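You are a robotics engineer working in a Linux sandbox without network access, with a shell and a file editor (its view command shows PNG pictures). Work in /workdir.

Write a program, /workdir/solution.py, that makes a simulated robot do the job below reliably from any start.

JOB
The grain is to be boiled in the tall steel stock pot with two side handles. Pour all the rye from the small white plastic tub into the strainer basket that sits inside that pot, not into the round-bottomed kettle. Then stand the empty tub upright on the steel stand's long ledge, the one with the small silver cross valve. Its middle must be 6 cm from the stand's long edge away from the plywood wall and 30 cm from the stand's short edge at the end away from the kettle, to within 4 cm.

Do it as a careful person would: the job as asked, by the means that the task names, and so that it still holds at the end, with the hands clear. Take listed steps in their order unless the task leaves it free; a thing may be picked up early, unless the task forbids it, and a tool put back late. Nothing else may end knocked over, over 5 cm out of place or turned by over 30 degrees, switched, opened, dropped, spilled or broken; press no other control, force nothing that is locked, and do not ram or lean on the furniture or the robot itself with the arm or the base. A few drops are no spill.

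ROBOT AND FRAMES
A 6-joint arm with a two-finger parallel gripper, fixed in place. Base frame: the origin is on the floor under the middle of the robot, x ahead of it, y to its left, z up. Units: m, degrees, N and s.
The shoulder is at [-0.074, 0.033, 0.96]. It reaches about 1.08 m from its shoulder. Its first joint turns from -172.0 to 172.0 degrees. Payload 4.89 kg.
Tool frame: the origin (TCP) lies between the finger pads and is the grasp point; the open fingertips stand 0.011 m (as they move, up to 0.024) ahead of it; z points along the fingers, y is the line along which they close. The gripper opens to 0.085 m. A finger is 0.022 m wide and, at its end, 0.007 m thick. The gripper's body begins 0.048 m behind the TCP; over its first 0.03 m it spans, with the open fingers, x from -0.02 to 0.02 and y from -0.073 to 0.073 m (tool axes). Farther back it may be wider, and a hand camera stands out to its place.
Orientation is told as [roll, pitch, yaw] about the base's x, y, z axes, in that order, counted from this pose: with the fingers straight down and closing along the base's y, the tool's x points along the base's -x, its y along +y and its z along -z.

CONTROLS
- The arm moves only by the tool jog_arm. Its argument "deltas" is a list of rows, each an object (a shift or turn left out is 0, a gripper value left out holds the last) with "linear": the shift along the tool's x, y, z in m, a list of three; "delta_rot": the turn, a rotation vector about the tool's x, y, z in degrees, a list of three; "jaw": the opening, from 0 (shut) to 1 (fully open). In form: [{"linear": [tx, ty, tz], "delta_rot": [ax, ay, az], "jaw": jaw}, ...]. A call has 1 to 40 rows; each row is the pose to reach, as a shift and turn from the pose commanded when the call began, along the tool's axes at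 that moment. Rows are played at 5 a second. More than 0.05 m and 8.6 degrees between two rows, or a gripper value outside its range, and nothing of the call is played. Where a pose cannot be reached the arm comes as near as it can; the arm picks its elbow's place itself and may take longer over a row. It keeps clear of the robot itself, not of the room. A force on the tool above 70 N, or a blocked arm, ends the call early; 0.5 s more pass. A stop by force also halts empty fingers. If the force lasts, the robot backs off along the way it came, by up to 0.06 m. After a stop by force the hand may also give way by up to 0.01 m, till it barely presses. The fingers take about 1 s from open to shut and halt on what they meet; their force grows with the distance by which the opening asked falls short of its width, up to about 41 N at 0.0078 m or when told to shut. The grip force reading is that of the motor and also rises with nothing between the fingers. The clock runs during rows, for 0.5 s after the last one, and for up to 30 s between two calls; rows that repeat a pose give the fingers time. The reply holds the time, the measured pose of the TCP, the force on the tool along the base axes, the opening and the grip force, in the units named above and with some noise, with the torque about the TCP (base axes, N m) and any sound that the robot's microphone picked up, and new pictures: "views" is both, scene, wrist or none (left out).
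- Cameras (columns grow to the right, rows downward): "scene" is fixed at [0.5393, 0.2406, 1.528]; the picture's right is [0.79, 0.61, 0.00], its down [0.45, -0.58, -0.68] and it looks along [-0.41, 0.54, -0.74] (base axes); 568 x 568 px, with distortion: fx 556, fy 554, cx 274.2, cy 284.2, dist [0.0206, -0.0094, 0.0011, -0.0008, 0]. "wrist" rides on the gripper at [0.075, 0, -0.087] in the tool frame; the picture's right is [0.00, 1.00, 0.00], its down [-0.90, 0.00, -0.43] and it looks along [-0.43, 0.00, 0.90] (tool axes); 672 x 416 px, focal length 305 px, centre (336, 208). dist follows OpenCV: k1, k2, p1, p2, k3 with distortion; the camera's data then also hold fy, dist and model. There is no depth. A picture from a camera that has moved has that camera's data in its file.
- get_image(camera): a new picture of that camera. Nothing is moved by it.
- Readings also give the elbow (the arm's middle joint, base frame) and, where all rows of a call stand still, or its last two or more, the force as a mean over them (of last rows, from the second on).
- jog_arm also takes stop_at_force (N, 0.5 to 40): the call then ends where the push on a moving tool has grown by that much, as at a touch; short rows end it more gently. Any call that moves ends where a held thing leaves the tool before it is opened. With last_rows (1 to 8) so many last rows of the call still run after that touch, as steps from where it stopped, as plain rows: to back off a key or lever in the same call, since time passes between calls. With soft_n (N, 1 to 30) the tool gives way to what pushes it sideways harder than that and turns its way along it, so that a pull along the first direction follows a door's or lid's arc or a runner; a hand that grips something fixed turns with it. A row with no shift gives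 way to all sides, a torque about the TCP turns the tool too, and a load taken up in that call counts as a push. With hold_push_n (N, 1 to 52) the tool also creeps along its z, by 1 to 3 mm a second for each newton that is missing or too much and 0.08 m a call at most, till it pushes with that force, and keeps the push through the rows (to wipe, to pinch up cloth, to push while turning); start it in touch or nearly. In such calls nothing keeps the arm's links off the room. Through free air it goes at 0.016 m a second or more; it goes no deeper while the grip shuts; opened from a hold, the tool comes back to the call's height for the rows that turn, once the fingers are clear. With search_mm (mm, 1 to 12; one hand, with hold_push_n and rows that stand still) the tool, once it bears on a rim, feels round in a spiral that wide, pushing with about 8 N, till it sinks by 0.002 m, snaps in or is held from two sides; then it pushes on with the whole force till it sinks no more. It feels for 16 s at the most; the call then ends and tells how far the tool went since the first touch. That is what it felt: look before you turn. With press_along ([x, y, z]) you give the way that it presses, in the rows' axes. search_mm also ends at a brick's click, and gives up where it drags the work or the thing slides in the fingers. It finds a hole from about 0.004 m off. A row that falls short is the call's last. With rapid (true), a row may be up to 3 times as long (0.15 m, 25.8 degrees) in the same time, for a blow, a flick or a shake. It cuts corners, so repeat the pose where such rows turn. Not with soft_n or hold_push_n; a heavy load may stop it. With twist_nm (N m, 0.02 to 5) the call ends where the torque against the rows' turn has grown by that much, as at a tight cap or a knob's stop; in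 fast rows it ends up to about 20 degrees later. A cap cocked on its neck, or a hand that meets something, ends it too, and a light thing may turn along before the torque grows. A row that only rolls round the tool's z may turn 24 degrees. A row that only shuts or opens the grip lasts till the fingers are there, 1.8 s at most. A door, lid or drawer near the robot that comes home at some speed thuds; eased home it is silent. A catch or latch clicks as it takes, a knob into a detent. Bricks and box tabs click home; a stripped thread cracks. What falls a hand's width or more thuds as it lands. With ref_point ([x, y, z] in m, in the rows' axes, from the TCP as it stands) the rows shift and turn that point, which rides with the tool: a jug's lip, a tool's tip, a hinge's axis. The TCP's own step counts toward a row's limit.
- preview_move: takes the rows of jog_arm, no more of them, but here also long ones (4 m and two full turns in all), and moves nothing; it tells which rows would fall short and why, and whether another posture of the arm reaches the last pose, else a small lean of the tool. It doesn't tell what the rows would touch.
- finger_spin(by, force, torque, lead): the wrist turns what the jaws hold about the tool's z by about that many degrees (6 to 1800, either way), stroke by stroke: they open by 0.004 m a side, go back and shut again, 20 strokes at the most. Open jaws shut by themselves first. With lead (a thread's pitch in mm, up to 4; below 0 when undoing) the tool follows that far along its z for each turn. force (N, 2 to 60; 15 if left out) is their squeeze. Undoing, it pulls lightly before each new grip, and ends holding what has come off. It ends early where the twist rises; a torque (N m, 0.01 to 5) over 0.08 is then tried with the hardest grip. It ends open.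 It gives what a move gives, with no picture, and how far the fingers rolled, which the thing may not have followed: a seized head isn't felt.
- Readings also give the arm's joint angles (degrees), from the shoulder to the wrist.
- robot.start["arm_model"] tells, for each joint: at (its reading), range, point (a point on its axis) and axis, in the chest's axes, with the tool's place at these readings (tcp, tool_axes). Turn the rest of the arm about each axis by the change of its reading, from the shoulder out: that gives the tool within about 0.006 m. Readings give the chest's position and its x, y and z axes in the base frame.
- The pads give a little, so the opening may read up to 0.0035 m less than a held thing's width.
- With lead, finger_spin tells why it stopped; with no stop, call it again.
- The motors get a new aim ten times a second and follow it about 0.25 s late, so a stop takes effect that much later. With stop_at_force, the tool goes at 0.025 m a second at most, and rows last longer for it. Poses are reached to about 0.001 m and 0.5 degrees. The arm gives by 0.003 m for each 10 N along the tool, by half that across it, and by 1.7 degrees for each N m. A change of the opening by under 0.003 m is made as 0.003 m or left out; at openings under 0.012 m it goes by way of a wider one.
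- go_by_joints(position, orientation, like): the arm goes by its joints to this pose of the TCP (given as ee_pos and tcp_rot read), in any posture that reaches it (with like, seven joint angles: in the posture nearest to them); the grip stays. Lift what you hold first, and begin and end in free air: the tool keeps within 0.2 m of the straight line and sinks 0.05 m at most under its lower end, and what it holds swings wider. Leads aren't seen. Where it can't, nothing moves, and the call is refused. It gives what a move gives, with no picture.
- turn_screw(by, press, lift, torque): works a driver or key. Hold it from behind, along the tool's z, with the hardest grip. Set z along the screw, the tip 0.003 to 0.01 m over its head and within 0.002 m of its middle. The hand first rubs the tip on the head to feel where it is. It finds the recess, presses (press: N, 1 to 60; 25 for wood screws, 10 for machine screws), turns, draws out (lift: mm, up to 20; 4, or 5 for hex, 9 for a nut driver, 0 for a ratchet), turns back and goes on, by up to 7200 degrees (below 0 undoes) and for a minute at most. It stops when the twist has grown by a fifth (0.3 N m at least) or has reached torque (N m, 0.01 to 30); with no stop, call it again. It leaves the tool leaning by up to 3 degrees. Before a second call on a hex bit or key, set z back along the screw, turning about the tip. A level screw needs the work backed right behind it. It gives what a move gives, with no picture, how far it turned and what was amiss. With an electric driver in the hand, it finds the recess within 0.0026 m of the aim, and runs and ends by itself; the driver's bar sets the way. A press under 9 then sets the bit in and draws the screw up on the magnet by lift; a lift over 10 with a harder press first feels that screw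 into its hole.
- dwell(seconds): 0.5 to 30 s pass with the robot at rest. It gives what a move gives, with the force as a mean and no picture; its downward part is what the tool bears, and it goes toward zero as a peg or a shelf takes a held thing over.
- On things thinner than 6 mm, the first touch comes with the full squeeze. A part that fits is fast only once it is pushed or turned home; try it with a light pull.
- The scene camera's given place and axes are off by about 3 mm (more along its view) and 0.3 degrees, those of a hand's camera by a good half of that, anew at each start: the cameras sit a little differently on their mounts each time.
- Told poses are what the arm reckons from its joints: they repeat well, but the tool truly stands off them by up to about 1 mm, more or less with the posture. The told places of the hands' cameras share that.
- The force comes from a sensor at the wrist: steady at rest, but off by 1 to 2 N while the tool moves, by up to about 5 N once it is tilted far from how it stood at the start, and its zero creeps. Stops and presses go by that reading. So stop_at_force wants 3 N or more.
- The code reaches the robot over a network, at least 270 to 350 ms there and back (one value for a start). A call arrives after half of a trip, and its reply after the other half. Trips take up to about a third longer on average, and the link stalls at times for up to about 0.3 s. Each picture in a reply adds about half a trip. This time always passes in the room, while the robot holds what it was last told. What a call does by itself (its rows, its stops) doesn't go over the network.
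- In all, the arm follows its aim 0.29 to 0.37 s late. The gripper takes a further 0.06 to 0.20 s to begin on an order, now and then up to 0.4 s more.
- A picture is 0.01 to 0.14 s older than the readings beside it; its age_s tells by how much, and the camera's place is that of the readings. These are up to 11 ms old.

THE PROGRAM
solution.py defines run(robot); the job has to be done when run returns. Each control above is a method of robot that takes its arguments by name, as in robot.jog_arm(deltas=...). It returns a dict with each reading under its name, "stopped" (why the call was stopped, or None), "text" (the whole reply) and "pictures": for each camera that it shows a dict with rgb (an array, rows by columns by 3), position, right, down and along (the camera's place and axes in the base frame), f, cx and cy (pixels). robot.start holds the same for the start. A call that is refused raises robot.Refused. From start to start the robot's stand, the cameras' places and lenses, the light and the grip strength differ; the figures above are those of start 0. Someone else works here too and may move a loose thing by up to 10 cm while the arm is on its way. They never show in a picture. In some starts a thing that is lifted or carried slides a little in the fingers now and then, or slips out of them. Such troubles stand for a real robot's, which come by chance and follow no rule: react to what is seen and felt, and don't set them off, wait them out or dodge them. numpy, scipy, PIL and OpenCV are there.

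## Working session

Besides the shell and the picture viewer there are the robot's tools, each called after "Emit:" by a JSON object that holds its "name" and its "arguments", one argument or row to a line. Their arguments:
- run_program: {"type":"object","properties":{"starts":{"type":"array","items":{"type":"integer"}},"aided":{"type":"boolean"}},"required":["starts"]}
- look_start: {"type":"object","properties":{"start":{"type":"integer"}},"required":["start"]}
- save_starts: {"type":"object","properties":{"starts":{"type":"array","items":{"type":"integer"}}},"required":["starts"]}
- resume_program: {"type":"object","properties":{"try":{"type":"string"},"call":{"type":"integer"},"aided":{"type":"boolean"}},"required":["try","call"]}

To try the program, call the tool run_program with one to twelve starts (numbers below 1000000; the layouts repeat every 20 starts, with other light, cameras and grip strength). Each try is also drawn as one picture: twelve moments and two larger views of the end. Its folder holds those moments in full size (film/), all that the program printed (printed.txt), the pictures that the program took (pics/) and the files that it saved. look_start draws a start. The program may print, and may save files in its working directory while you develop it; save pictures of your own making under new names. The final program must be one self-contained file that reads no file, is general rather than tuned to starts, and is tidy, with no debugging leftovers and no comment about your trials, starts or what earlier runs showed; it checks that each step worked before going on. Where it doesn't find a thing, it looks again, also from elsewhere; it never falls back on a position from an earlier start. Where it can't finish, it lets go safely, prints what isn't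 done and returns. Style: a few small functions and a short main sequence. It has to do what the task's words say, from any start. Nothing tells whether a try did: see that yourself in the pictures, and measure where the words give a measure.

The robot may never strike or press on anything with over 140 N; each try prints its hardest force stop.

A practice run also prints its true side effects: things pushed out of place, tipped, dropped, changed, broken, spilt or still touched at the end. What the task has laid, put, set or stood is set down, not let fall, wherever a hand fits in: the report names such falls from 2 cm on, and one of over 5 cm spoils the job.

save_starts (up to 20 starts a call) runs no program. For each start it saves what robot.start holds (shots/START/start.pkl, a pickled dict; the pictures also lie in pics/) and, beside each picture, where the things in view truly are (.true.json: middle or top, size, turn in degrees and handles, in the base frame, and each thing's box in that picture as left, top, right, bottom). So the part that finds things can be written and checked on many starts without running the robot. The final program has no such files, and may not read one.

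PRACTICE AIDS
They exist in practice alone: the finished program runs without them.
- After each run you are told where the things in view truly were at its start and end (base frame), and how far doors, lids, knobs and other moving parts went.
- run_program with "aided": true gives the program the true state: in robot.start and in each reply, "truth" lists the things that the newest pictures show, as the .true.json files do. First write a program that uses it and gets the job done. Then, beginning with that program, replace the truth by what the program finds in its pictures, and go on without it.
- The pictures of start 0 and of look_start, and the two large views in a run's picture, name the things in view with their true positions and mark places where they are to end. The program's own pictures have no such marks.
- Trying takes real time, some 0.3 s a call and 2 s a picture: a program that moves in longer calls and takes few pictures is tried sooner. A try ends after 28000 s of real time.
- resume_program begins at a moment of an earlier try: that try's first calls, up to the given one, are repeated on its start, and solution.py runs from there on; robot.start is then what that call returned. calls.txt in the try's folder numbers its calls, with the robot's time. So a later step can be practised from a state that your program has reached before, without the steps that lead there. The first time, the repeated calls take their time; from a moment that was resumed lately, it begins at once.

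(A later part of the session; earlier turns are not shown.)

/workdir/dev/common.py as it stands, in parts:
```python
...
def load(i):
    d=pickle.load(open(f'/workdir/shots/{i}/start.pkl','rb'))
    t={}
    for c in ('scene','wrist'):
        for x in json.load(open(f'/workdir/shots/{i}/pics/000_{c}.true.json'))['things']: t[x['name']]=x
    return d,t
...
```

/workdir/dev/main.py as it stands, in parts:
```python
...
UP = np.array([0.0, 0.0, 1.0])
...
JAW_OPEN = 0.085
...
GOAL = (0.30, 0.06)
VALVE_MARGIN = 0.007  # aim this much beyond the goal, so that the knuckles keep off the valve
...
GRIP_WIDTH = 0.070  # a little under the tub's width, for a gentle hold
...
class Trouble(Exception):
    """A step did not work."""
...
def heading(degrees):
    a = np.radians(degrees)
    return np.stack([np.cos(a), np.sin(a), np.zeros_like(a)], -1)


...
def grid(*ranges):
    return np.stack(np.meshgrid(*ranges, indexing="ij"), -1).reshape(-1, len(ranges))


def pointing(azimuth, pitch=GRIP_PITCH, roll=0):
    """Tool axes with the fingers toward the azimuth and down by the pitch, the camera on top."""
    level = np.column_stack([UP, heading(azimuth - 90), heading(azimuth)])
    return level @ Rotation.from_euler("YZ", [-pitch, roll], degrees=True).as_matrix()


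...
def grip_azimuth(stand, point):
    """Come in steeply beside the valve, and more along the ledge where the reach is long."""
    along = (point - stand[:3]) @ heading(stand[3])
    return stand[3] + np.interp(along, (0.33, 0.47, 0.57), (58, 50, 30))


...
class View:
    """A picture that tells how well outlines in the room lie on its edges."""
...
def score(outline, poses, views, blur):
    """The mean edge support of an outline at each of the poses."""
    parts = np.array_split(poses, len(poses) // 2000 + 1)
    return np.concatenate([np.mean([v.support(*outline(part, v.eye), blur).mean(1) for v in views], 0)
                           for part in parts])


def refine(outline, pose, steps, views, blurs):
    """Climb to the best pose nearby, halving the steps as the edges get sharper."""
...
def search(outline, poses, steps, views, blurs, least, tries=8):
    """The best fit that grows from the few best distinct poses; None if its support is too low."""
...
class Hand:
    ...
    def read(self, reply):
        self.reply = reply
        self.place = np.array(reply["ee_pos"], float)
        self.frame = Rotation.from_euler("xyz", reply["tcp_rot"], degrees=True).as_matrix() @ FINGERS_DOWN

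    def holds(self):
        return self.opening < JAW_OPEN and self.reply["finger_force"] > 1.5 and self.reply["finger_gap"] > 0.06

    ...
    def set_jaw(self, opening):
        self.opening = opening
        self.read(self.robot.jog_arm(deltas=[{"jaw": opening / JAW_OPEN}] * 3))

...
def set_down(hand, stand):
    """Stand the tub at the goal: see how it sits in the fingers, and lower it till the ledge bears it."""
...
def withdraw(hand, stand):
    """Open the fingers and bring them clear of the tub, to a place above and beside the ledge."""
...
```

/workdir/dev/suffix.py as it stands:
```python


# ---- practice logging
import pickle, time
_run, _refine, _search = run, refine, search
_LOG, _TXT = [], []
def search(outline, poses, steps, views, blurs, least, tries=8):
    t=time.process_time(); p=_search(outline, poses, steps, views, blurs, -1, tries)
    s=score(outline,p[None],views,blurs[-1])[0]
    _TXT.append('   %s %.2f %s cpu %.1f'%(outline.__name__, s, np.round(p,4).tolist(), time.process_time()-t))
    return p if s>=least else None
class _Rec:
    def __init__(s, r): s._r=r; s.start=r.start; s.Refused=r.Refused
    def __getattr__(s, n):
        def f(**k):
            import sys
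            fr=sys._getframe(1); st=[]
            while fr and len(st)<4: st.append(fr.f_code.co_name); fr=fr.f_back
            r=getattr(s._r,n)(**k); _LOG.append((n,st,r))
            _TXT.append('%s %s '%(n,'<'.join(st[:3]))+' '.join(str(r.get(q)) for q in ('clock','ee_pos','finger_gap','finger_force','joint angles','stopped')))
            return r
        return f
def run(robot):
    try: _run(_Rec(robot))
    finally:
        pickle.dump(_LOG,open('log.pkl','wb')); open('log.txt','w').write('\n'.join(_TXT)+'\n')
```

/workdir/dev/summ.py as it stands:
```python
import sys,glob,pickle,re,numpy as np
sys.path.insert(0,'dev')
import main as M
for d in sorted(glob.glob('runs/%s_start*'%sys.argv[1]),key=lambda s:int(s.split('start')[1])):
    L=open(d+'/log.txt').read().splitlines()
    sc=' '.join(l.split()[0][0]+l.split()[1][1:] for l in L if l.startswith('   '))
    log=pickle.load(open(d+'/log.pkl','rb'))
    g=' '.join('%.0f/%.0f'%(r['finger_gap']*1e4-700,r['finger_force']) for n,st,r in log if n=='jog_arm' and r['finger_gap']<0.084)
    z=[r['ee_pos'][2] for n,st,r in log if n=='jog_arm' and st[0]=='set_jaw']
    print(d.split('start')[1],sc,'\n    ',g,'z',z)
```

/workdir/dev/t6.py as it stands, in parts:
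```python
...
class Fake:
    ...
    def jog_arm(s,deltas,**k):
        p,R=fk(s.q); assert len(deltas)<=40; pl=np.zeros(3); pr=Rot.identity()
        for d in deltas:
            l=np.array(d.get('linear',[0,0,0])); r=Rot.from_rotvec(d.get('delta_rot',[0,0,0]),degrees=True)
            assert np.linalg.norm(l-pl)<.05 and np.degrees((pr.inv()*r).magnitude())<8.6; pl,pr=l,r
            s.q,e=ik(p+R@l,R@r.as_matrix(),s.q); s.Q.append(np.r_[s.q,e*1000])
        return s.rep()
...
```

Emit:
{"name": "run_program", "arguments": {
  "starts": [106,15,105,116,133,14,19,26,37,13,16,17]
}}

```text
start 106: the program ran to its end; ended at 75 s after 30 calls; force stops 0; side effects: none; picture: runs/010_start106/film.png
truly, at the start (base frame, m): rye tub middle [0.386, 0.773, 0.512], turned -45.0 degrees; big strainer basket middle [0.02, 0.818, 0.552], turned -45.0 degrees; basket bail middle [-0.081, 0.836, 0.733], turned to -0.0 degrees (shut 0.0, open 180.0)
truly, at the end (base frame, m): rye tub middle [0.275, 0.654, 0.512], turned -28.0 degrees; big strainer basket middle [0.02, 0.818, 0.552], turned -45.0 degrees; kettle stand ledge top [0.386, 0.773, 0.452], turned -45.0 degrees; small cross valve middle [0.18, 0.561, 0.508], turned to 0.0 degrees (shut 0.0, open 180.0); big stock pot middle [0.02, 0.818, 0.564], turned -12.0 degrees
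truly, parts that move: basket bail turns from 0 (shut) to 180 (open) degrees: -0 at the start, -0 to -0 on the way, -0 at the end; small cross valve turns from 0 (shut) to 180 (open) degrees: 0 at the start, 0 to 0 on the way, 0 at the end; red steam valve turns from 0 (shut) to 180 (open) degrees: 0 at the start, 0 to 0 on the way, 0 at the end
Done: the rye is poured and the empty tub stands at its place.

start 15: the program ran to its end; ended at 76 s after 30 calls; force stops 0; side effects: none; picture: runs/010_start15/film.png
truly, at the start (base frame, m): rye tub middle [0.422, 0.738, 0.512], turned -45.0 degrees; big strainer basket middle [0.056, 0.783, 0.552], turned -45.0 degrees; kettle stand ledge top [0.422, 0.738, 0.452], turned -45.0 degrees
truly, at the end (base frame, m): rye tub middle [0.312, 0.62, 0.512], turned -31.0 degrees; big strainer basket middle [0.056, 0.783, 0.552], turned -45.0 degrees; kettle stand ledge top [0.422, 0.738, 0.452], turned -45.0 degrees; small cross valve middle [0.216, 0.525, 0.508], turned to 0.0 degrees (shut 0.0, open 180.0); big stock pot middle [0.056, 0.783, 0.564], turned -12.0 degrees
truly, parts that move: small cross valve turns from 0 (shut) to 180 (open) degrees: 0 at the start, 0 to 0 on the way, 0 at the end; red steam valve turns from 0 (shut) to 180 (open) degrees: 0 at the start, 0 to 0 on the way, 0 at the end; basket bail turns from 0 (shut) to 180 (open) degrees: -0 at the start, -0 to -0 on the way, -0 at the end
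Done: the rye is poured and the empty tub stands at its place.

start 105: the program ran to its end; ended at 79 s after 30 calls; force stops 0; side effects: none; picture: runs/010_start105/film.png
truly, at the start (base frame, m): rye tub middle [0.422, 0.738, 0.512], turned -45.0 degrees; big strainer basket middle [0.056, 0.783, 0.552], turned -45.0 degrees
truly, at the end (base frame, m): rye tub middle [0.312, 0.619, 0.512], turned -38.0 degrees; big strainer basket middle [0.056, 0.783, 0.552], turned -45.0 degrees; kettle stand ledge top [0.422, 0.738, 0.452], turned -45.0 degrees; small cross valve middle [0.216, 0.525, 0.508], turned to 0.0 degrees (shut 0.0, open 180.0); big stock pot middle [0.056, 0.783, 0.564], turned -12.0 degrees
truly, parts that move: small cross valve turns from 0 (shut) to 180 (open) degrees: 0 at the start, 0 to 0 on the way, 0 at the end; red steam valve turns from 0 (shut) to 180 (open) degrees: 0 at the start, 0 to 0 on the way, 0 at the end; basket bail turns from 0 (shut) to 180 (open) degrees: -0 at the start, -0 to -0 on the way, -0 at the end
Done: the rye is poured and the empty tub stands at its place.

start 116: the program ran to its end; ended at 76 s after 30 calls; force stops 0; side effects: none; picture: runs/010_start116/film.png
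truly, at the start (base frame, m): rye tub middle [0.422, 0.738, 0.512], turned -45.0 degrees; big strainer basket middle [0.056, 0.783, 0.552], turned -45.0 degrees
truly, at the end (base frame, m): rye tub middle [0.311, 0.619, 0.512], turned -26.0 degrees; big strainer basket middle [0.056, 0.783, 0.552], turned -45.0 degrees; kettle stand ledge top [0.422, 0.738, 0.452], turned -45.0 degrees; small cross valve middle [0.215, 0.525, 0.508], turned to 0.0 degrees (shut 0.0, open 180.0); big stock pot middle [0.056, 0.783, 0.564], turned -12.0 degrees
truly, parts that move: small cross valve turns from 0 (shut) to 180 (open) degrees: 0 at the start, 0 to 0 on the way, 0 at the end; red steam valve turns from 0 (shut) to 180 (open) degrees: 0 at the start, 0 to 0 on the way, 0 at the end; basket bail turns from 0 (shut) to 180 (open) degrees: -0 at the start, -0 to -0 on the way, -0 at the end
Done: the rye is poured and the empty tub stands at its place.

start 133: the program ran to its end; ended at 77 s after 31 calls; force stops 0; side effects: none; picture: runs/010_start133/film.png
truly, at the start (base frame, m): rye tub middle [0.457, 0.702, 0.512], turned -45.0 degrees; big strainer basket middle [0.091, 0.747, 0.552], turned -45.0 degrees
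truly, at the end (base frame, m): rye tub middle [0.347, 0.583, 0.512], turned -37.0 degrees; big strainer basket middle [0.091, 0.747, 0.552], turned -45.0 degrees; kettle stand ledge top [0.457, 0.702, 0.452], turned -45.0 degrees; small cross valve middle [0.251, 0.49, 0.508], turned to 0.0 degrees (shut 0.0, open 180.0); big stock pot middle [0.091, 0.747, 0.564], turned -12.0 degrees
truly, parts that move: small cross valve turns from 0 (shut) to 180 (open) degrees: 0 at the start, 0 to 0 on the way, 0 at the end; red steam valve turns from 0 (shut) to 180 (open) degrees: 0 at the start, 0 to 0 on the way, 0 at the end; basket bail turns from 0 (shut) to 180 (open) degrees: -0 at the start, -0 to -0 on the way, -0 at the end
Done: the rye is poured and the empty tub stands at its place.

start 14: the program ran to its end; ended at 75 s after 30 calls; force stops 0; side effects: none; picture: runs/010_start14/film.png
truly, at the start (base frame, m): rye tub middle [0.422, 0.738, 0.512], turned -45.0 degrees; big strainer basket middle [0.056, 0.783, 0.552], turned -45.0 degrees
truly, at the end (base frame, m): rye tub middle [0.312, 0.62, 0.512], turned -28.0 degrees; big strainer basket middle [0.056, 0.783, 0.552], turned -45.0 degrees; kettle stand ledge top [0.422, 0.738, 0.452], turned -45.0 degrees; small cross valve middle [0.216, 0.525, 0.508], turned to 0.0 degrees (shut 0.0, open 180.0); big stock pot middle [0.056, 0.783, 0.564], turned -12.0 degrees
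truly, parts that move: small cross valve turns from 0 (shut) to 180 (open) degrees: 0 at the start, 0 to 0 on the way, 0 at the end; red steam valve turns from 0 (shut) to 180 (open) degrees: 0 at the start, 0 to 0 on the way, 0 at the end; basket bail turns from 0 (shut) to 180 (open) degrees: -0 at the start, -0 to -0 on the way, -0 at the end
Done: the rye is poured and the empty tub stands at its place.

start 19: the program ran to its end; ended at 74 s after 30 calls; force stops 0; side effects: none; picture: runs/010_start19/film.png
truly, at the start (base frame, m): rye tub middle [0.422, 0.738, 0.512], turned -45.0 degrees; big strainer basket middle [0.056, 0.783, 0.552], turned -45.0 degrees
truly, at the end (base frame, m): rye tub middle [0.311, 0.616, 0.512], turned -37.0 degrees; big strainer basket middle [0.056, 0.783, 0.552], turned -45.0 degrees; kettle stand ledge top [0.422, 0.738, 0.452], turned -45.0 degrees; small cross valve middle [0.216, 0.525, 0.508], turned to 0.0 degrees (shut 0.0, open 180.0); big stock pot middle [0.056, 0.783, 0.564], turned -12.0 degrees
truly, parts that move: small cross valve turns from 0 (shut) to 180 (open) degrees: 0 at the start, 0 to 0 on the way, 0 at the end; red steam valve turns from 0 (shut) to 180 (open) degrees: 0 at the start, 0 to 0 on the way, 0 at the end; basket bail turns from 0 (shut) to 180 (open) degrees: -0 at the start, -0 to -0 on the way, -0 at the end
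Done: the rye is poured and the empty tub stands at its place.

start 26: the program ran to its end; ended at 76 s after 30 calls; force stops 0; side effects: none; picture: runs/010_start26/film.png
truly, at the start (base frame, m): rye tub middle [0.386, 0.773, 0.512], turned -45.0 degrees; big strainer basket middle [0.02, 0.818, 0.552], turned -45.0 degrees
truly, at the end (base frame, m): rye tub middle [0.278, 0.657, 0.512], turned -37.0 degrees; big strainer basket middle [0.02, 0.818, 0.552], turned -45.0 degrees; kettle stand ledge top [0.386, 0.773, 0.452], turned -45.0 degrees; small cross valve middle [0.18, 0.561, 0.508], turned to 0.0 degrees (shut 0.0, open 180.0); big stock pot middle [0.02, 0.818, 0.564], turned -12.0 degrees
truly, parts that move: small cross valve turns from 0 (shut) to 180 (open) degrees: 0 at the start, 0 to 0 on the way, 0 at the end; red steam valve turns from 0 (shut) to 180 (open) degrees: 0 at the start, 0 to 0 on the way, 0 at the end; basket bail turns from 0 (shut) to 180 (open) degrees: -0 at the start, -0 to -0 on the way, -0 at the end
Done: the rye is poured and the empty tub stands at its place.

start 37: the program ran to its end; ended at 75 s after 30 calls; force stops 0; side effects: none; picture: runs/010_start37/film.png
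truly, at the start (base frame, m): rye tub middle [0.422, 0.738, 0.512], turned -45.0 degrees; big strainer basket middle [0.056, 0.783, 0.552], turned -45.0 degrees
truly, at the end (base frame, m): rye tub middle [0.313, 0.621, 0.512], turned -37.0 degrees; big strainer basket middle [0.056, 0.783, 0.552], turned -45.0 degrees; kettle stand ledge top [0.422, 0.738, 0.452], turned -45.0 degrees; small cross valve middle [0.216, 0.525, 0.508], turned to 0.0 degrees (shut 0.0, open 180.0); big stock pot middle [0.056, 0.783, 0.564], turned -12.0 degrees
truly, parts that move: small cross valve turns from 0 (shut) to 180 (open) degrees: 0 at the start, 0 to 0 on the way, 0 at the end; red steam valve turns from 0 (shut) to 180 (open) degrees: 0 at the start, 0 to 0 on the way, 0 at the end; basket bail turns from 0 (shut) to 180 (open) degrees: -0 at the start, -0 to -0 on the way, -0 at the end
Done: the rye is poured and the empty tub stands at its place.

start 13: the program ran to its end; ended at 74 s after 30 calls; force stops 0; side effects: none; picture: runs/010_start13/film.png
truly, at the start (base frame, m): rye tub middle [0.457, 0.702, 0.512], turned -45.0 degrees; big strainer basket middle [0.091, 0.747, 0.552], turned -45.0 degrees
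truly, at the end (base frame, m): rye tub middle [0.342, 0.582, 0.512], turned -26.0 degrees; big strainer basket middle [0.091, 0.747, 0.552], turned -45.0 degrees; kettle stand ledge top [0.457, 0.702, 0.452], turned -45.0 degrees; small cross valve middle [0.251, 0.49, 0.508], turned to 0.0 degrees (shut 0.0, open 180.0); big stock pot middle [0.091, 0.747, 0.564], turned -12.0 degrees
truly, parts that move: small cross valve turns from 0 (shut) to 180 (open) degrees: 0 at the start, 0 to 0 on the way, 0 at the end; red steam valve turns from 0 (shut) to 180 (open) degrees: 0 at the start, 0 to 0 on the way, 0 at the end; basket bail turns from 0 (shut) to 180 (open) degrees: -0 at the start, -0 to -0 on the way, -0 at the end
Done: the rye is poured and the empty tub stands at its place.

start 16: the program ran to its end; ended at 79 s after 31 calls; force stops 0; side effects: none; picture: runs/010_start16/film.png
truly, at the start (base frame, m): rye tub middle [0.422, 0.738, 0.512], turned -45.0 degrees; big strainer basket middle [0.056, 0.783, 0.552], turned -45.0 degrees; basket bail middle [-0.045, 0.801, 0.733], turned to -0.0 degrees (shut 0.0, open 180.0)
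truly, at the end (base frame, m): rye tub middle [0.311, 0.62, 0.512], turned -37.0 degrees; big strainer basket middle [0.056, 0.783, 0.552], turned -45.0 degrees; kettle stand ledge top [0.422, 0.738, 0.452], turned -45.0 degrees; small cross valve middle [0.216, 0.525, 0.508], turned to 0.0 degrees (shut 0.0, open 180.0); big stock pot middle [0.056, 0.783, 0.564], turned -12.0 degrees
truly, parts that move: basket bail turns from 0 (shut) to 180 (open) degrees: -0 at the start, -0 to -0 on the way, -0 at the end; small cross valve turns from 0 (shut) to 180 (open) degrees: 0 at the start, 0 to 0 on the way, 0 at the end; red steam valve turns from 0 (shut) to 180 (open) degrees: 0 at the start, 0 to 0 on the way, 0 at the end
Done: the rye is poured and the empty tub stands at its place.

start 17: the program ran to its end; ended at 76 s after 30 calls; force stops 0; side effects: none; picture: runs/010_start17/film.png
truly, at the start (base frame, m): rye tub middle [0.422, 0.738, 0.512], turned -45.0 degrees; big strainer basket middle [0.056, 0.783, 0.552], turned -45.0 degrees
truly, at the end (base frame, m): rye tub middle [0.31, 0.619, 0.512], turned -36.0 degrees; big strainer basket middle [0.056, 0.783, 0.552], turned -45.0 degrees; kettle stand ledge top [0.422, 0.738, 0.452], turned -45.0 degrees; small cross valve middle [0.216, 0.525, 0.508], turned to 0.0 degrees (shut 0.0, open 180.0); big stock pot middle [0.056, 0.783, 0.564], turned -12.0 degrees
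truly, parts that move: small cross valve turns from 0 (shut) to 180 (open) degrees: 0 at the start, 0 to 0 on the way, 0 at the end; red steam valve turns from 0 (shut) to 180 (open) degrees: 0 at the start, 0 to 0 on the way, 0 at the end; basket bail turns from 0 (shut) to 180 (open) degrees: -0 at the start, -0 to -0 on the way, -0 at the end
Done: the rye is poured and the empty tub stands at its place.
```

```bash
cd /workdir && python dev/summ.py 010
```

```text
13 p.82 p.21 f.67 p.80 s.55 t.71 t.72 t.69 t.69 t.62 p.81 t.68 t.70 t.77 
     63/23 63/23 51/15 56/15 56/14 56/15 37/13 37/13 39/13 z [0.5142, 0.5021]
14 p.84 p.22 f.68 p.85 s.66 t.72 t.82 t.76 t.77 t.67 p.84 t.72 t.71 t.82 
     59/23 59/23 59/22 59/22 59/22 59/22 56/20 56/21 47/21 z [0.5142, 0.5137]
15 p.77 p.22 f.67 p.77 s.64 t.62 t.75 t.69 t.69 t.59 p.78 t.65 t.67 t.73 
     64/19 64/18 64/19 64/19 68/18 68/18 60/17 60/17 60/17 z [0.5134, 0.5137]
16 p.85 p.56 f.69 p.82 s.61 t.74 t.85 t.80 t.83 t.69 p.85 t.73 t.72 t.87 
     71/14 64/22 64/22 64/22 64/23 64/21 64/22 64/22 64/22 64/22 z [0.5134, 0.5135, 0.5138]
17 p.77 p.32 f.65 p.85 s.63 t.74 t.82 t.77 t.78 t.68 p.80 t.72 t.72 t.80 
     68/21 68/20 68/21 68/21 68/19 68/19 68/20 68/20 68/20 z [0.5138, 0.5139]
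19 p.83 p.21 f.56 p.75 s.51 t.68 t.73 t.72 t.78 t.59 p.83 t.67 t.68 t.73 
     59/24 59/23 59/23 59/24 59/22 59/22 59/22 59/23 59/22 z [0.5145, 0.5146]
26 p.82 p.28 f.67 p.82 s.70 t.71 t.81 t.74 t.73 t.68 p.81 t.74 t.77 t.81 
     59/25 59/26 59/26 59/26 64/21 64/21 64/22 64/22 64/21 z [0.5144, 0.5145]
37 p.84 p.26 f.72 p.85 s.65 t.76 t.68 t.77 t.77 t.67 p.84 t.73 t.72 t.81 
     56/33 56/32 56/32 56/32 59/26 59/26 59/27 59/26 59/26 z [0.514, 0.5143]
105 p.82 p.36 f.69 p.79 s.63 t.68 t.80 t.76 t.75 t.65 p.81 t.69 t.70 t.77 
     62/22 62/21 62/21 62/21 62/21 62/20 62/20 62/20 62/20 z [0.5146, 0.5148]
106 p.73 p.56 f.59 p.73 s.60 t.63 t.71 t.67 t.70 t.61 p.74 t.71 t.67 t.73 
     68/20 68/20 68/20 68/20 64/14 64/14 64/15 60/13 60/13 z [0.5145, 0.5133]
116 p.81 p.20 f.62 p.75 s.56 t.64 t.67 t.71 t.71 t.60 p.80 t.67 t.69 t.73 
     60/24 56/23 49/21 49/21 49/20 45/17 31/14 27/9 27/9 z [0.515, 0.4926]
133 p.76 p.19 f.60 p.78 s.62 t.68 t.72 t.75 t.71 t.60 p.76 t.69 t.66 t.73 
     68/14 64/21 64/21 64/21 64/21 64/21 64/20 64/20 64/20 64/20 z [0.5138, 0.5139, 0.514]
```

```bash
cd /workdir && cat > dev/t8.py <<'E'
import sys,glob,pickle,numpy as np,cv2
sys.path.insert(0,'/workdir/dev')
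import main as M
for d in sorted(glob.glob('/workdir/runs/008_start*')+glob.glob('/workdir/runs/010_start*')):
    log=pickle.load(open(d+'/log.pkl','rb')); L=open(d+'/log.txt').read().splitlines()
    arr=lambda l:np.array(eval(l[l.index('['):l.index(']')+1]))
    sh=[arr(l) for l in L if 'finger_outline' in l][0]; st0=[arr(l) for l in L if 'stand_outline' in l][0]
    pot=[arr(l) for l in L if 'pot_outline' in l][2]
    fr=lambda r:M.Rotation.from_euler('xyz',r['tcp_rot'],degrees=True).as_matrix()@M.FINGERS_DOWN
    ov=M.View(log[2][2]['pictures']['wrist'],fr(log[0][2])@sh); cl=M.View(log[4][2]['pictures']['wrist'],fr(log[3][2])@sh)
    st,s2=M.refine(M.stand_outline, st0, (0.004, 0.004, 0.004, 0.5), [ov, cl], (3, 2, 1.5, 1))
    along, inward, turn = M.grid(np.arange(0.16, 0.58, 0.012), np.arange(0.26, 0.46, 0.012), np.arange(0, 360, 2.5)).T
    corners = np.r_[pot[:2], M.LEDGE_Z] - along[:, None] * M.heading(turn) - inward[:, None] * M.heading(turn + 90)
    P=np.c_[corners,turn]; res=[]
    for keep in (np.abs(turn-45)>20,):
        p=M.search(M.stand_outline,P[keep],(0.005, 0.005, 0, 0.8), [ov], (3, 2, 1.5, 1),-1,12)
        res.append((round(float(M.score(M.stand_outline,p[None],[ov],1)[0]),2),round(p[3])))
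    span=np.arange(-1.1,1.1,.012); G=M.grid(span,span,[M.POT_Z]); G=G[np.linalg.norm(G-pot,axis=1)>.15]
    p=M.search(M.pot_outline,G,(.006,.006,0),[ov],(3,2,1.5),-1)
    print(d.split('start')[1],'one %.2f both %.2f'%(M.score(M.stand_outline,st0[None],[ov],1)[0],s2),np.round(st,3),'false',res,'false pot %.2f at %.2f'%(M.score(M.pot_outline,p[None],[ov],1.5)[0],np.linalg.norm(p-pot)))
E
python dev/t8.py
```

```text
12 one 0.69 both 0.70 [ 0.1    0.394  0.45  45.162] false [(0.41, 135)] false pot 0.28 at 0.40
20 one 0.55 both 0.59 [ 0.103  0.398  0.454 44.962] false [(0.41, 136)] false pot 0.21 at 0.39
21 one 0.55 both 0.57 [ 0.17   0.327  0.454 45.1  ] false [(0.42, 136)] false pot 0.27 at 0.40
23 one 0.64 both 0.66 [ 0.1    0.396  0.452 45.1  ] false [(0.42, 135)] false pot 0.27 at 0.39
25 one 0.63 both 0.66 [ 0.135  0.36   0.452 44.9  ] false [(0.39, 135)] false pot 0.27 at 0.38
28 one 0.65 both 0.66 [ 0.134  0.361  0.452 45.038] false [(0.41, 135)] false pot 0.28 at 0.40
39 one 0.62 both 0.60 [ 0.133  0.36   0.451 45.038] false [(0.4, 136)] false pot 0.25 at 0.40
5 one 0.64 both 0.67 [ 0.136  0.363  0.454 44.962] false [(0.41, 135)] false pot 0.27 at 0.39
7 one 0.63 both 0.68 [ 0.171  0.326  0.452 45.1  ] false [(0.37, 136)] false pot 0.27 at 0.39
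8 one 0.71 both 0.70 [ 0.136  0.361  0.451 45.038] false [(0.44, 135)] false pot 0.28 at 0.39
105 one 0.63 both 0.66 [ 0.136  0.361  0.452 44.838] false [(0.4, 135)] false pot 0.26 at 0.39
106 one 0.60 both 0.63 [ 0.1    0.395  0.45  45.138] false [(0.4, 136)] false pot 0.24 at 0.39
116 one 0.56 both 0.62 [ 0.135  0.36   0.45  44.838] false [(0.39, 135)] false pot 0.22 at 0.38
13 one 0.55 both 0.56 [ 0.168  0.322  0.45  45.138] false [(0.4, 135)] false pot 0.30 at 0.40
133 one 0.62 both 0.61 [ 0.171  0.325  0.451 44.962] false [(0.4, 136)] false pot 0.25 at 0.39
14 one 0.66 both 0.67 [ 0.136  0.361  0.45  44.838] false [(0.42, 135)] false pot 0.24 at 0.40
15 one 0.64 both 0.64 [ 0.136  0.362  0.453 44.8  ] false [(0.39, 135)] false pot 0.28 at 0.39
16 one 0.61 both 0.65 [ 0.134  0.362  0.45  44.7  ] false [(0.43, 135)] false pot 0.28 at 0.39
17 one 0.63 both 0.67 [ 0.136  0.36   0.45  44.962] false [(0.41, 135)] false pot 0.27 at 0.39
19 one 0.51 both 0.57 [ 0.135  0.359  0.448 44.7  ] false [(0.35, 136)] false pot 0.25 at 0.39
26 one 0.70 both 0.72 [ 0.103  0.397  0.454 45.038] false [(0.41, 135)] false pot 0.26 at 0.40
37 one 0.65 both 0.68 [ 0.137  0.362  0.452 45.038] false [(0.4, 136)] false pot 0.27 at 0.39
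```

```bash
cd /workdir && cat > dev/mkharness.py <<'E'
import sys,pickle,json
cases=eval(sys.argv[1])
key={tuple(pickle.load(open(f'/workdir/shots/{s}/start.pkl','rb'))['ee_pos']):c for s,c in cases.items()}
assert len(key)==len(cases)
H='''

# ---- staged troubles (practice only)
CASES=%r
_survey,_inspect,_pick,_pour=survey,inspect,pick_up,pour
def survey(hand):
    global CASE,GOAL,STALE,VALVE_MARGIN
    CASE=CASES[tuple(hand.robot.start['ee_pos'])]; print(CASE)
    pot,stand=_survey(hand); STALE=None
    if CASE[0]=='moved':
        back=hand.place,hand.frame
        tub,_=_inspect(hand,stand,None); _pick(hand,stand,tub)
        keep=GOAL; GOAL=CASE[1:3]; set_down(hand,stand); GOAL=keep; withdraw(hand,stand); hand.go(back)
        STALE=tub; _TXT.append('--- staged')
    return pot,stand
def inspect(hand,stand,guess):
    global STALE
    if STALE is not None:
        tub,STALE=STALE,None
        if CASE[3]: return _inspect(hand,stand,tub)
        az=grip_azimuth(stand,tub)-5
        hand.go((tub - 0.10 * heading(az) + 0.135 * UP, pointing(az, 42)))
        return tub,True
    return _inspect(hand,stand,guess)
N=[0]
def pour(hand,stand,pot):
    N[0]+=1
    if CASE[0]=='slip' and N[0]==1:
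        hand.robot.jog_arm(deltas=[{'jaw':1.0}]*2)
    if CASE[0]=='trouble':
        go=hand.go; k=[0]
        def g(*a,**kw):
            k[0]+=1
            if k[0]==CASE[1]: raise Trouble('staged')
            return go(*a,**kw)
        hand.go=g
    if CASE[0]=='short' and N[0]==1: return
    _pour(hand,stand,pot)
def pick_up(hand,stand,tub):
    if CASE[0]=='short' and N[0]==0:
        hand.set_jaw(GRIP_WIDTH); print('empty',hand.holds(),hand.reply['finger_gap'],hand.reply['finger_force']); hand.set_jaw(JAW_OPEN)
    return _pick(hand,stand,tub)
'''%key
open('/workdir/solution.py','w').write(open('/workdir/dev/main.py').read()+open('/workdir/dev/suffix.py').read()+H)
E
python dev/mkharness.py "{0:('moved',.563,.063,0),1:('moved',.363,.08,0),3:('moved',.55,.045,1),4:('slip',),6:('trouble',4),9:('short',)}"
```

```text
(no output)
```

Emit:
{"name": "run_program", "arguments": {
  "starts": [0,1,3,4,6,9],
  "aided": true
}}

```text
start 0: the program ran to its end; ended at 128 s after 54 calls; force stops 0; side effects: none; picture: runs/011_start0/film.png
truly, at the start (base frame, m): rye tub middle [0.387, 0.773, 0.512], turned -45.0 degrees; big strainer basket middle [0.021, 0.818, 0.552], turned -45.0 degrees
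truly, at the end (base frame, m): rye tub middle [0.277, 0.655, 0.512], turned -37.0 degrees; big strainer basket middle [0.021, 0.818, 0.552], turned -45.0 degrees; kettle stand ledge top [0.387, 0.773, 0.452], turned -45.0 degrees; small cross valve middle [0.18, 0.561, 0.508], turned to 0.0 degrees (shut 0.0, open 180.0); big stock pot middle [0.021, 0.818, 0.564], turned -12.0 degrees
truly, parts that move: small cross valve turns from 0 (shut) to 180 (open) degrees: 0 at the start, 0 to 0 on the way, 0 at the end; red steam valve turns from 0 (shut) to 180 (open) degrees: 0 at the start, 0 to 0 on the way, 0 at the end; tilting steam kettle turns from 0 (shut) to 95 (open) degrees: 0 at the start, 0 to 0 on the way, 0 at the end; basket bail turns from 0 (shut) to 180 (open) degrees: -0 at the start, -0 to -0 on the way, -0 at the end
('moved', 0.563, 0.063, 0)
Done: the rye is poured and the empty tub stands at its place.

start 1: the program ran to its end; ended at 125 s after 54 calls; force stops 0; side effects: none; picture: runs/011_start1/film.png
truly, at the start (base frame, m): rye tub middle [0.457, 0.702, 0.512], turned -45.0 degrees; big strainer basket middle [0.091, 0.747, 0.552], turned -45.0 degrees
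truly, at the end (base frame, m): rye tub middle [0.345, 0.586, 0.512], turned -36.0 degrees; big strainer basket middle [0.091, 0.747, 0.552], turned -45.0 degrees; kettle stand ledge top [0.457, 0.702, 0.452], turned -45.0 degrees; small cross valve middle [0.251, 0.49, 0.508], turned to 0.0 degrees (shut 0.0, open 180.0); big stock pot middle [0.091, 0.747, 0.564], turned -12.0 degrees
truly, parts that move: small cross valve turns from 0 (shut) to 180 (open) degrees: 0 at the start, 0 to 0 on the way, 0 at the end; red steam valve turns from 0 (shut) to 180 (open) degrees: 0 at the start, 0 to 0 on the way, 0 at the end; basket bail turns from 0 (shut) to 180 (open) degrees: -0 at the start, -0 to -0 on the way, -0 at the end
('moved', 0.363, 0.08, 0)
Done: the rye is poured and the empty tub stands at its place.

start 3: the program ran to its end; ended at 120 s after 50 calls; force stops 0; side effects: none; picture: runs/011_start3/film.png
truly, at the start (base frame, m): rye tub middle [0.386, 0.773, 0.512], turned -45.0 degrees; big strainer basket middle [0.02, 0.818, 0.552], turned -45.0 degrees
truly, at the end (base frame, m): rye tub middle [0.276, 0.655, 0.512], turned -36.0 degrees; big strainer basket middle [0.02, 0.818, 0.552], turned -45.0 degrees; kettle stand ledge top [0.386, 0.773, 0.452], turned -45.0 degrees; small cross valve middle [0.18, 0.561, 0.508], turned to 0.0 degrees (shut 0.0, open 180.0); big stock pot middle [0.02, 0.818, 0.564], turned -12.0 degrees
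truly, parts that move: small cross valve turns from 0 (shut) to 180 (open) degrees: 0 at the start, 0 to 0 on the way, 0 at the end; red steam valve turns from 0 (shut) to 180 (open) degrees: 0 at the start, 0 to 0 on the way, 0 at the end; basket bail turns from 0 (shut) to 180 (open) degrees: -0 at the start, -0 to -0 on the way, -0 at the end
('moved', 0.55, 0.045, 1)
Done: the rye is poured and the empty tub stands at its place.

start 4: the program ran to its end; ended at 112 s after 45 calls; force stops 0; side effects: none; picture: runs/011_start4/film.png
truly, at the start (base frame, m): rye tub middle [0.457, 0.702, 0.512], turned -45.0 degrees; big strainer basket middle [0.091, 0.747, 0.552], turned -45.0 degrees
truly, at the end (base frame, m): rye tub middle [0.345, 0.584, 0.512], turned -36.0 degrees; big strainer basket middle [0.091, 0.747, 0.552], turned -45.0 degrees; kettle stand ledge top [0.457, 0.702, 0.452], turned -45.0 degrees; small cross valve middle [0.251, 0.49, 0.508], turned to 0.0 degrees (shut 0.0, open 180.0); big stock pot middle [0.091, 0.747, 0.564], turned -12.0 degrees
truly, parts that move: small cross valve turns from 0 (shut) to 180 (open) degrees: 0 at the start, 0 to 0 on the way, 0 at the end; red steam valve turns from 0 (shut) to 180 (open) degrees: 0 at the start, 0 to 0 on the way, 0 at the end; basket bail turns from 0 (shut) to 180 (open) degrees: -0 at the start, -0 to -0 on the way, -0 at the end
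('slip',)
Looking for the tub again: the tub slipped out of the fingers.
Done: the rye is poured and the empty tub stands at its place.

start 6: the program ran to its end; ended at 71 s after 28 calls; force stops 0; side effects: none; picture: runs/011_start6/film.png
truly, at the start (base frame, m): rye tub middle [0.386, 0.773, 0.512], turned -45.0 degrees; big strainer basket middle [0.02, 0.818, 0.552], turned -45.0 degrees; kettle stand ledge top [0.386, 0.773, 0.452], turned -45.0 degrees
truly, at the end (base frame, m): rye tub middle [0.274, 0.656, 0.512], turned -36.0 degrees; big strainer basket middle [0.02, 0.818, 0.552], turned -45.0 degrees; kettle stand ledge top [0.386, 0.773, 0.452], turned -45.0 degrees; small cross valve middle [0.18, 0.561, 0.508], turned to 0.0 degrees (shut 0.0, open 180.0); big stock pot middle [0.02, 0.818, 0.564], turned -12.0 degrees
truly, parts that move: small cross valve turns from 0 (shut) to 180 (open) degrees: 0 at the start, 0 to 0 on the way, 0 at the end; red steam valve turns from 0 (shut) to 180 (open) degrees: 0 at the start, 0 to 0 on the way, 0 at the end; basket bail turns from 0 (shut) to 180 (open) degrees: -0 at the start, -0 to -0 on the way, -0 at the end
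('trouble', 4)
Not done: pour the rye into the basket and stand the empty tub at its place; staged.

start 9: the program ran to its end; ended at 109 s after 49 calls; force stops 0; side effects: none; picture: runs/011_start9/film.png
truly, at the start (base frame, m): rye tub middle [0.387, 0.773, 0.512], turned -45.0 degrees; big strainer basket middle [0.021, 0.818, 0.552], turned -45.0 degrees
truly, at the end (base frame, m): rye tub middle [0.275, 0.653, 0.512], turned -37.0 degrees; big strainer basket middle [0.021, 0.818, 0.552], turned -45.0 degrees; kettle stand ledge top [0.387, 0.773, 0.452], turned -45.0 degrees; small cross valve middle [0.18, 0.561, 0.508], turned to 0.0 degrees (shut 0.0, open 180.0); big stock pot middle [0.021, 0.818, 0.564], turned -12.0 degrees
truly, parts that move: small cross valve turns from 0 (shut) to 180 (open) degrees: 0 at the start, 0 to 0 on the way, 0 at the end; basket bail turns from 0 (shut) to 180 (open) degrees: -0 at the start, -0 to -0 on the way, -0 at the end
('short',)
empty False 0.0706 0.1
Done: the rye is poured and the empty tub stands at its place.
```

```bash
cd /workdir && cat > dev/forces.py <<'E'
import sys,glob,pickle,numpy as np
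for d in sorted(sum([glob.glob('runs/%s_start*'%a) for a in sys.argv[1:]],[])):
    log=pickle.load(open(d+'/log.pkl','rb'))
    F=[(np.linalg.norm(r['ft_force']),'<'.join(st[:2]),np.round(r['ft_force'],1).tolist()) for n,st,r in log if n!='get_image']
    st=set(r['stopped'][:60].split(':')[-1] for n,st,r in log if n!='get_image' and r['stopped'])
    snd=[l for n,_,r in log if n!='get_image' for l in r['text'].splitlines() if 'sound' in l.lower() or 'heard' in l.lower()]
    print(d[5:],[(round(f,1),n,v) for f,n,v in sorted(F)[-2:]],st,set(snd))
E
python dev/forces.py 011 | cut -c1-330; python - <<'E'
import pickle
log=pickle.load(open('/workdir/runs/010_start17/log.pkl','rb'))
for n,st,r in log:
    if n=='jog_arm': print(st[:2],r['ft_force'],r['ft_torque'])
print(log[-8][2]['text'])
E
```

```text
011_start0 [(np.float64(5.8), 'go<pour', [0.6, 4.0, -4.1]), (np.float64(6.0), 'go<pick_up', [0.5, 4.0, -4.4])] {' the force on the tool changed by as much a'} set()
011_start1 [(np.float64(4.4), 'go<reach', [3.5, -2.6, 0.2]), (np.float64(4.6), 'go<pour', [3.8, -2.1, -1.5])] {' the force on the tool changed by as much a'} set()
011_start3 [(np.float64(4.5), 'go<pick_up', [-2.1, -0.4, -4.0]), (np.float64(4.8), 'go<pour', [-2.3, -0.3, -4.2])] {' the force on the tool changed by as much a'} set()
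011_start4 [(np.float64(3.1), 'go<pour', [1.8, -1.1, -2.3]), (np.float64(3.3), 'go<pour', [2.2, -1.7, -1.8])] {' the force on the tool changed by as much a'} set()
011_start6 [(np.float64(3.3), 'go<g', [2.7, 1.9, -0.3]), (np.float64(3.4), 'go<pick_up', [2.0, 1.6, -2.2])] {' the force on the tool changed by as much a'} set()
011_start9 [(np.float64(5.5), 'go<pick_up', [1.3, -1.0, -5.2]), (np.float64(6.0), 'go<pour', [1.9, -2.0, -5.3])] {' the force on the tool changed by as much a'} set()
['go', 'survey'] [-0.6, 1.3, 1.1] [-0.26, -0.07, -0.01]
['go', 'inspect'] [-0.9, 1.0, 1.4] [-0.26, -0.11, -0.05]
['go', 'reach'] [-0.9, 1.4, 1.5] [-0.27, -0.08, -0.08]
['go', 'reach'] [-0.7, 1.1, 1.3] [-0.24, -0.09, -0.06]
['go', 'reach'] [-0.9, 0.9, 1.2] [-0.2, -0.09, -0.11]
['set_jaw', 'pick_up'] [-1.0, 1.5, 1.0] [-0.15, -0.11, -0.12]
['go', 'pick_up'] [-1.1, 1.9, -0.2] [-0.28, -0.08, -0.13]
['go', 'pour'] [-0.8, 1.9, -0.2] [-0.27, -0.08, -0.06]
['go', 'pour'] [-0.8, 2.3, 0.3] [-0.28, -0.09, -0.09]
['go', 'pour'] [-1.1, 2.4, 1.8] [-0.33, -0.05, -0.13]
['go', 'pour'] [-0.8, 2.3, 0.9] [-0.27, -0.08, -0.08]
['go', 'set_down'] [-0.6, 1.0, 1.4] [-0.3, -0.11, -0.02]
['go', 'set_down'] [-0.6, 1.6, 1.2] [-0.28, -0.1, 0.0]
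['go', 'set_down'] [-0.7, 1.3, 1.9] [-0.29, -0.09, -0.04]
['set_jaw', 'withdraw'] [-1.1, 1.0, 1.7] [-0.28, -0.12, -0.09]
['go', 'withdraw'] [-1.2, 1.3, 1.0] [-0.2, -0.11, -0.12]
['go', 'inspect'] [-0.3, 1.0, 0.7] [-0.17, -0.06, 0.01]
taken
```

View /workdir/runs/011_start0/film.png

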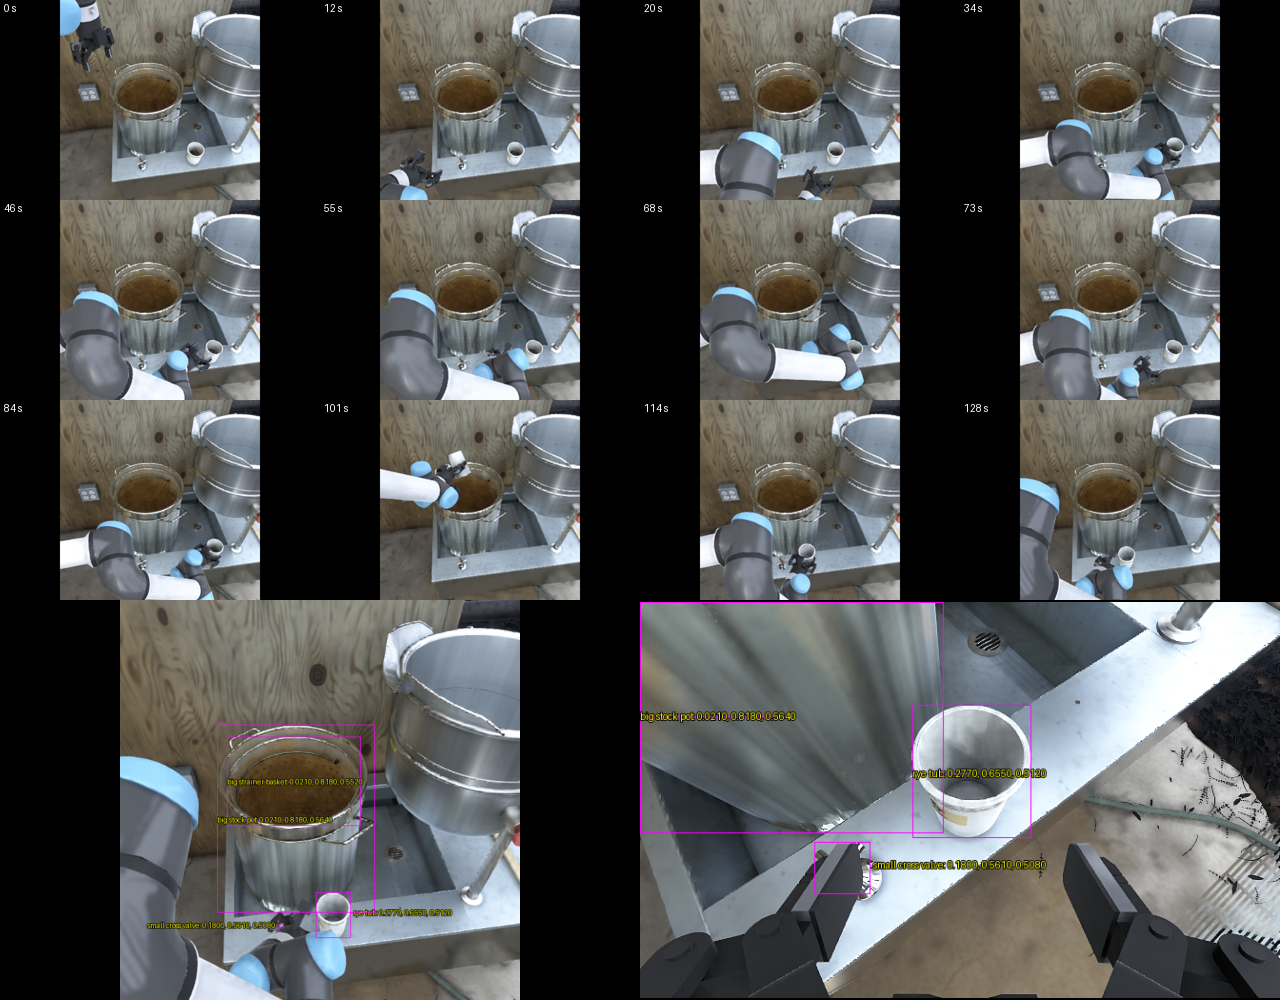

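```bash
cd /workdir && cat > dev/t9.py <<'E'
import sys,glob,numpy as np,pickle
sys.path.insert(0,'/workdir/dev')
import main as M
arr=lambda l:np.array(eval(l[l.index('['):l.index(']')+1]))
for d in sorted(sum([glob.glob('/workdir/runs/%s_start*'%a) for a in sys.argv[1:]],[])):
    L=open(d+'/log.txt').read().splitlines(); log=pickle.load(open(d+'/log.pkl','rb'))
    st=[arr(l) for l in L if 'stand_outline' in l][0]; T=[arr(l) for l in L if 'tub_outline' in l]
    uv=lambda t:np.round([(t[:3]-st[:3])@M.heading(st[3]),(t[:3]-st[:3])@M.heading(st[3]+90)],3).tolist()
    z=[r['ee_pos'][2] for n,s,r in log if n=='jog_arm' and s[0]=='set_jaw']
    print(d.split('start')[1],uv(T[1]),uv(T[-1]),'slide %.0f'%(1e3*(z[0]-z[-1])),'tilt %.0f'%np.degrees(np.hypot(*T[5][3:])),end=' | ')
E
python dev/t9.py 007 008 010
```

```text
2 [0.469, 0.064] [0.305, 0.059] slide 3 tilt 1 | 12 [0.47, 0.065] [0.304, 0.059] slide 23 tilt 2 | 20 [0.466, 0.064] [0.305, 0.06] slide 18 tilt 1 | 21 [0.467, 0.063] [0.303, 0.059] slide 0 tilt 1 | 23 [0.469, 0.064] [0.305, 0.06] slide -0 tilt 0 | 25 [0.469, 0.065] [0.304, 0.059] slide 5 tilt 0 | 28 [0.47, 0.062] [0.305, 0.059] slide 6 tilt 0 | 39 [0.473, 0.063] [0.305, 0.06] slide -0 tilt 1 | 5 [0.468, 0.064] [0.305, 0.058] slide 1 tilt 0 | 7 [0.468, 0.063] [0.304, 0.057] slide 17 tilt 1 | 8 [0.468, 0.063] [0.304, 0.06] slide 9 tilt 0 | 105 [0.468, 0.064] [0.306, 0.058] slide -0 tilt 1 | 106 [0.47, 0.066] [0.306, 0.061] slide 1 tilt 1 | 116 [0.469, 0.065] [0.307, 0.06] slide 22 tilt 1 | 13 [0.473, 0.063] [0.306, 0.06] slide 12 tilt 0 | 133 [0.47, 0.064] [0.307, 0.058] slide -0 tilt 0 | 14 [0.468, 0.065] [0.306, 0.06] slide 0 tilt 1 | 15 [0.467, 0.064] [0.306, 0.059] slide -0 tilt 1 | 16 [0.469, 0.064] [0.307, 0.059] slide -0 tilt 1 | 17 [0.47, 0.065] [0.307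, 0.06] slide -0 tilt 1 | 19 [0.471, 0.067] [0.306, 0.059] slide -0 tilt 1 | 26 [0.466, 0.064] [0.307, 0.059] slide -0 tilt 1 | 37 [0.467, 0.065] [0.306, 0.059] slide -0 tilt 1 | 
```

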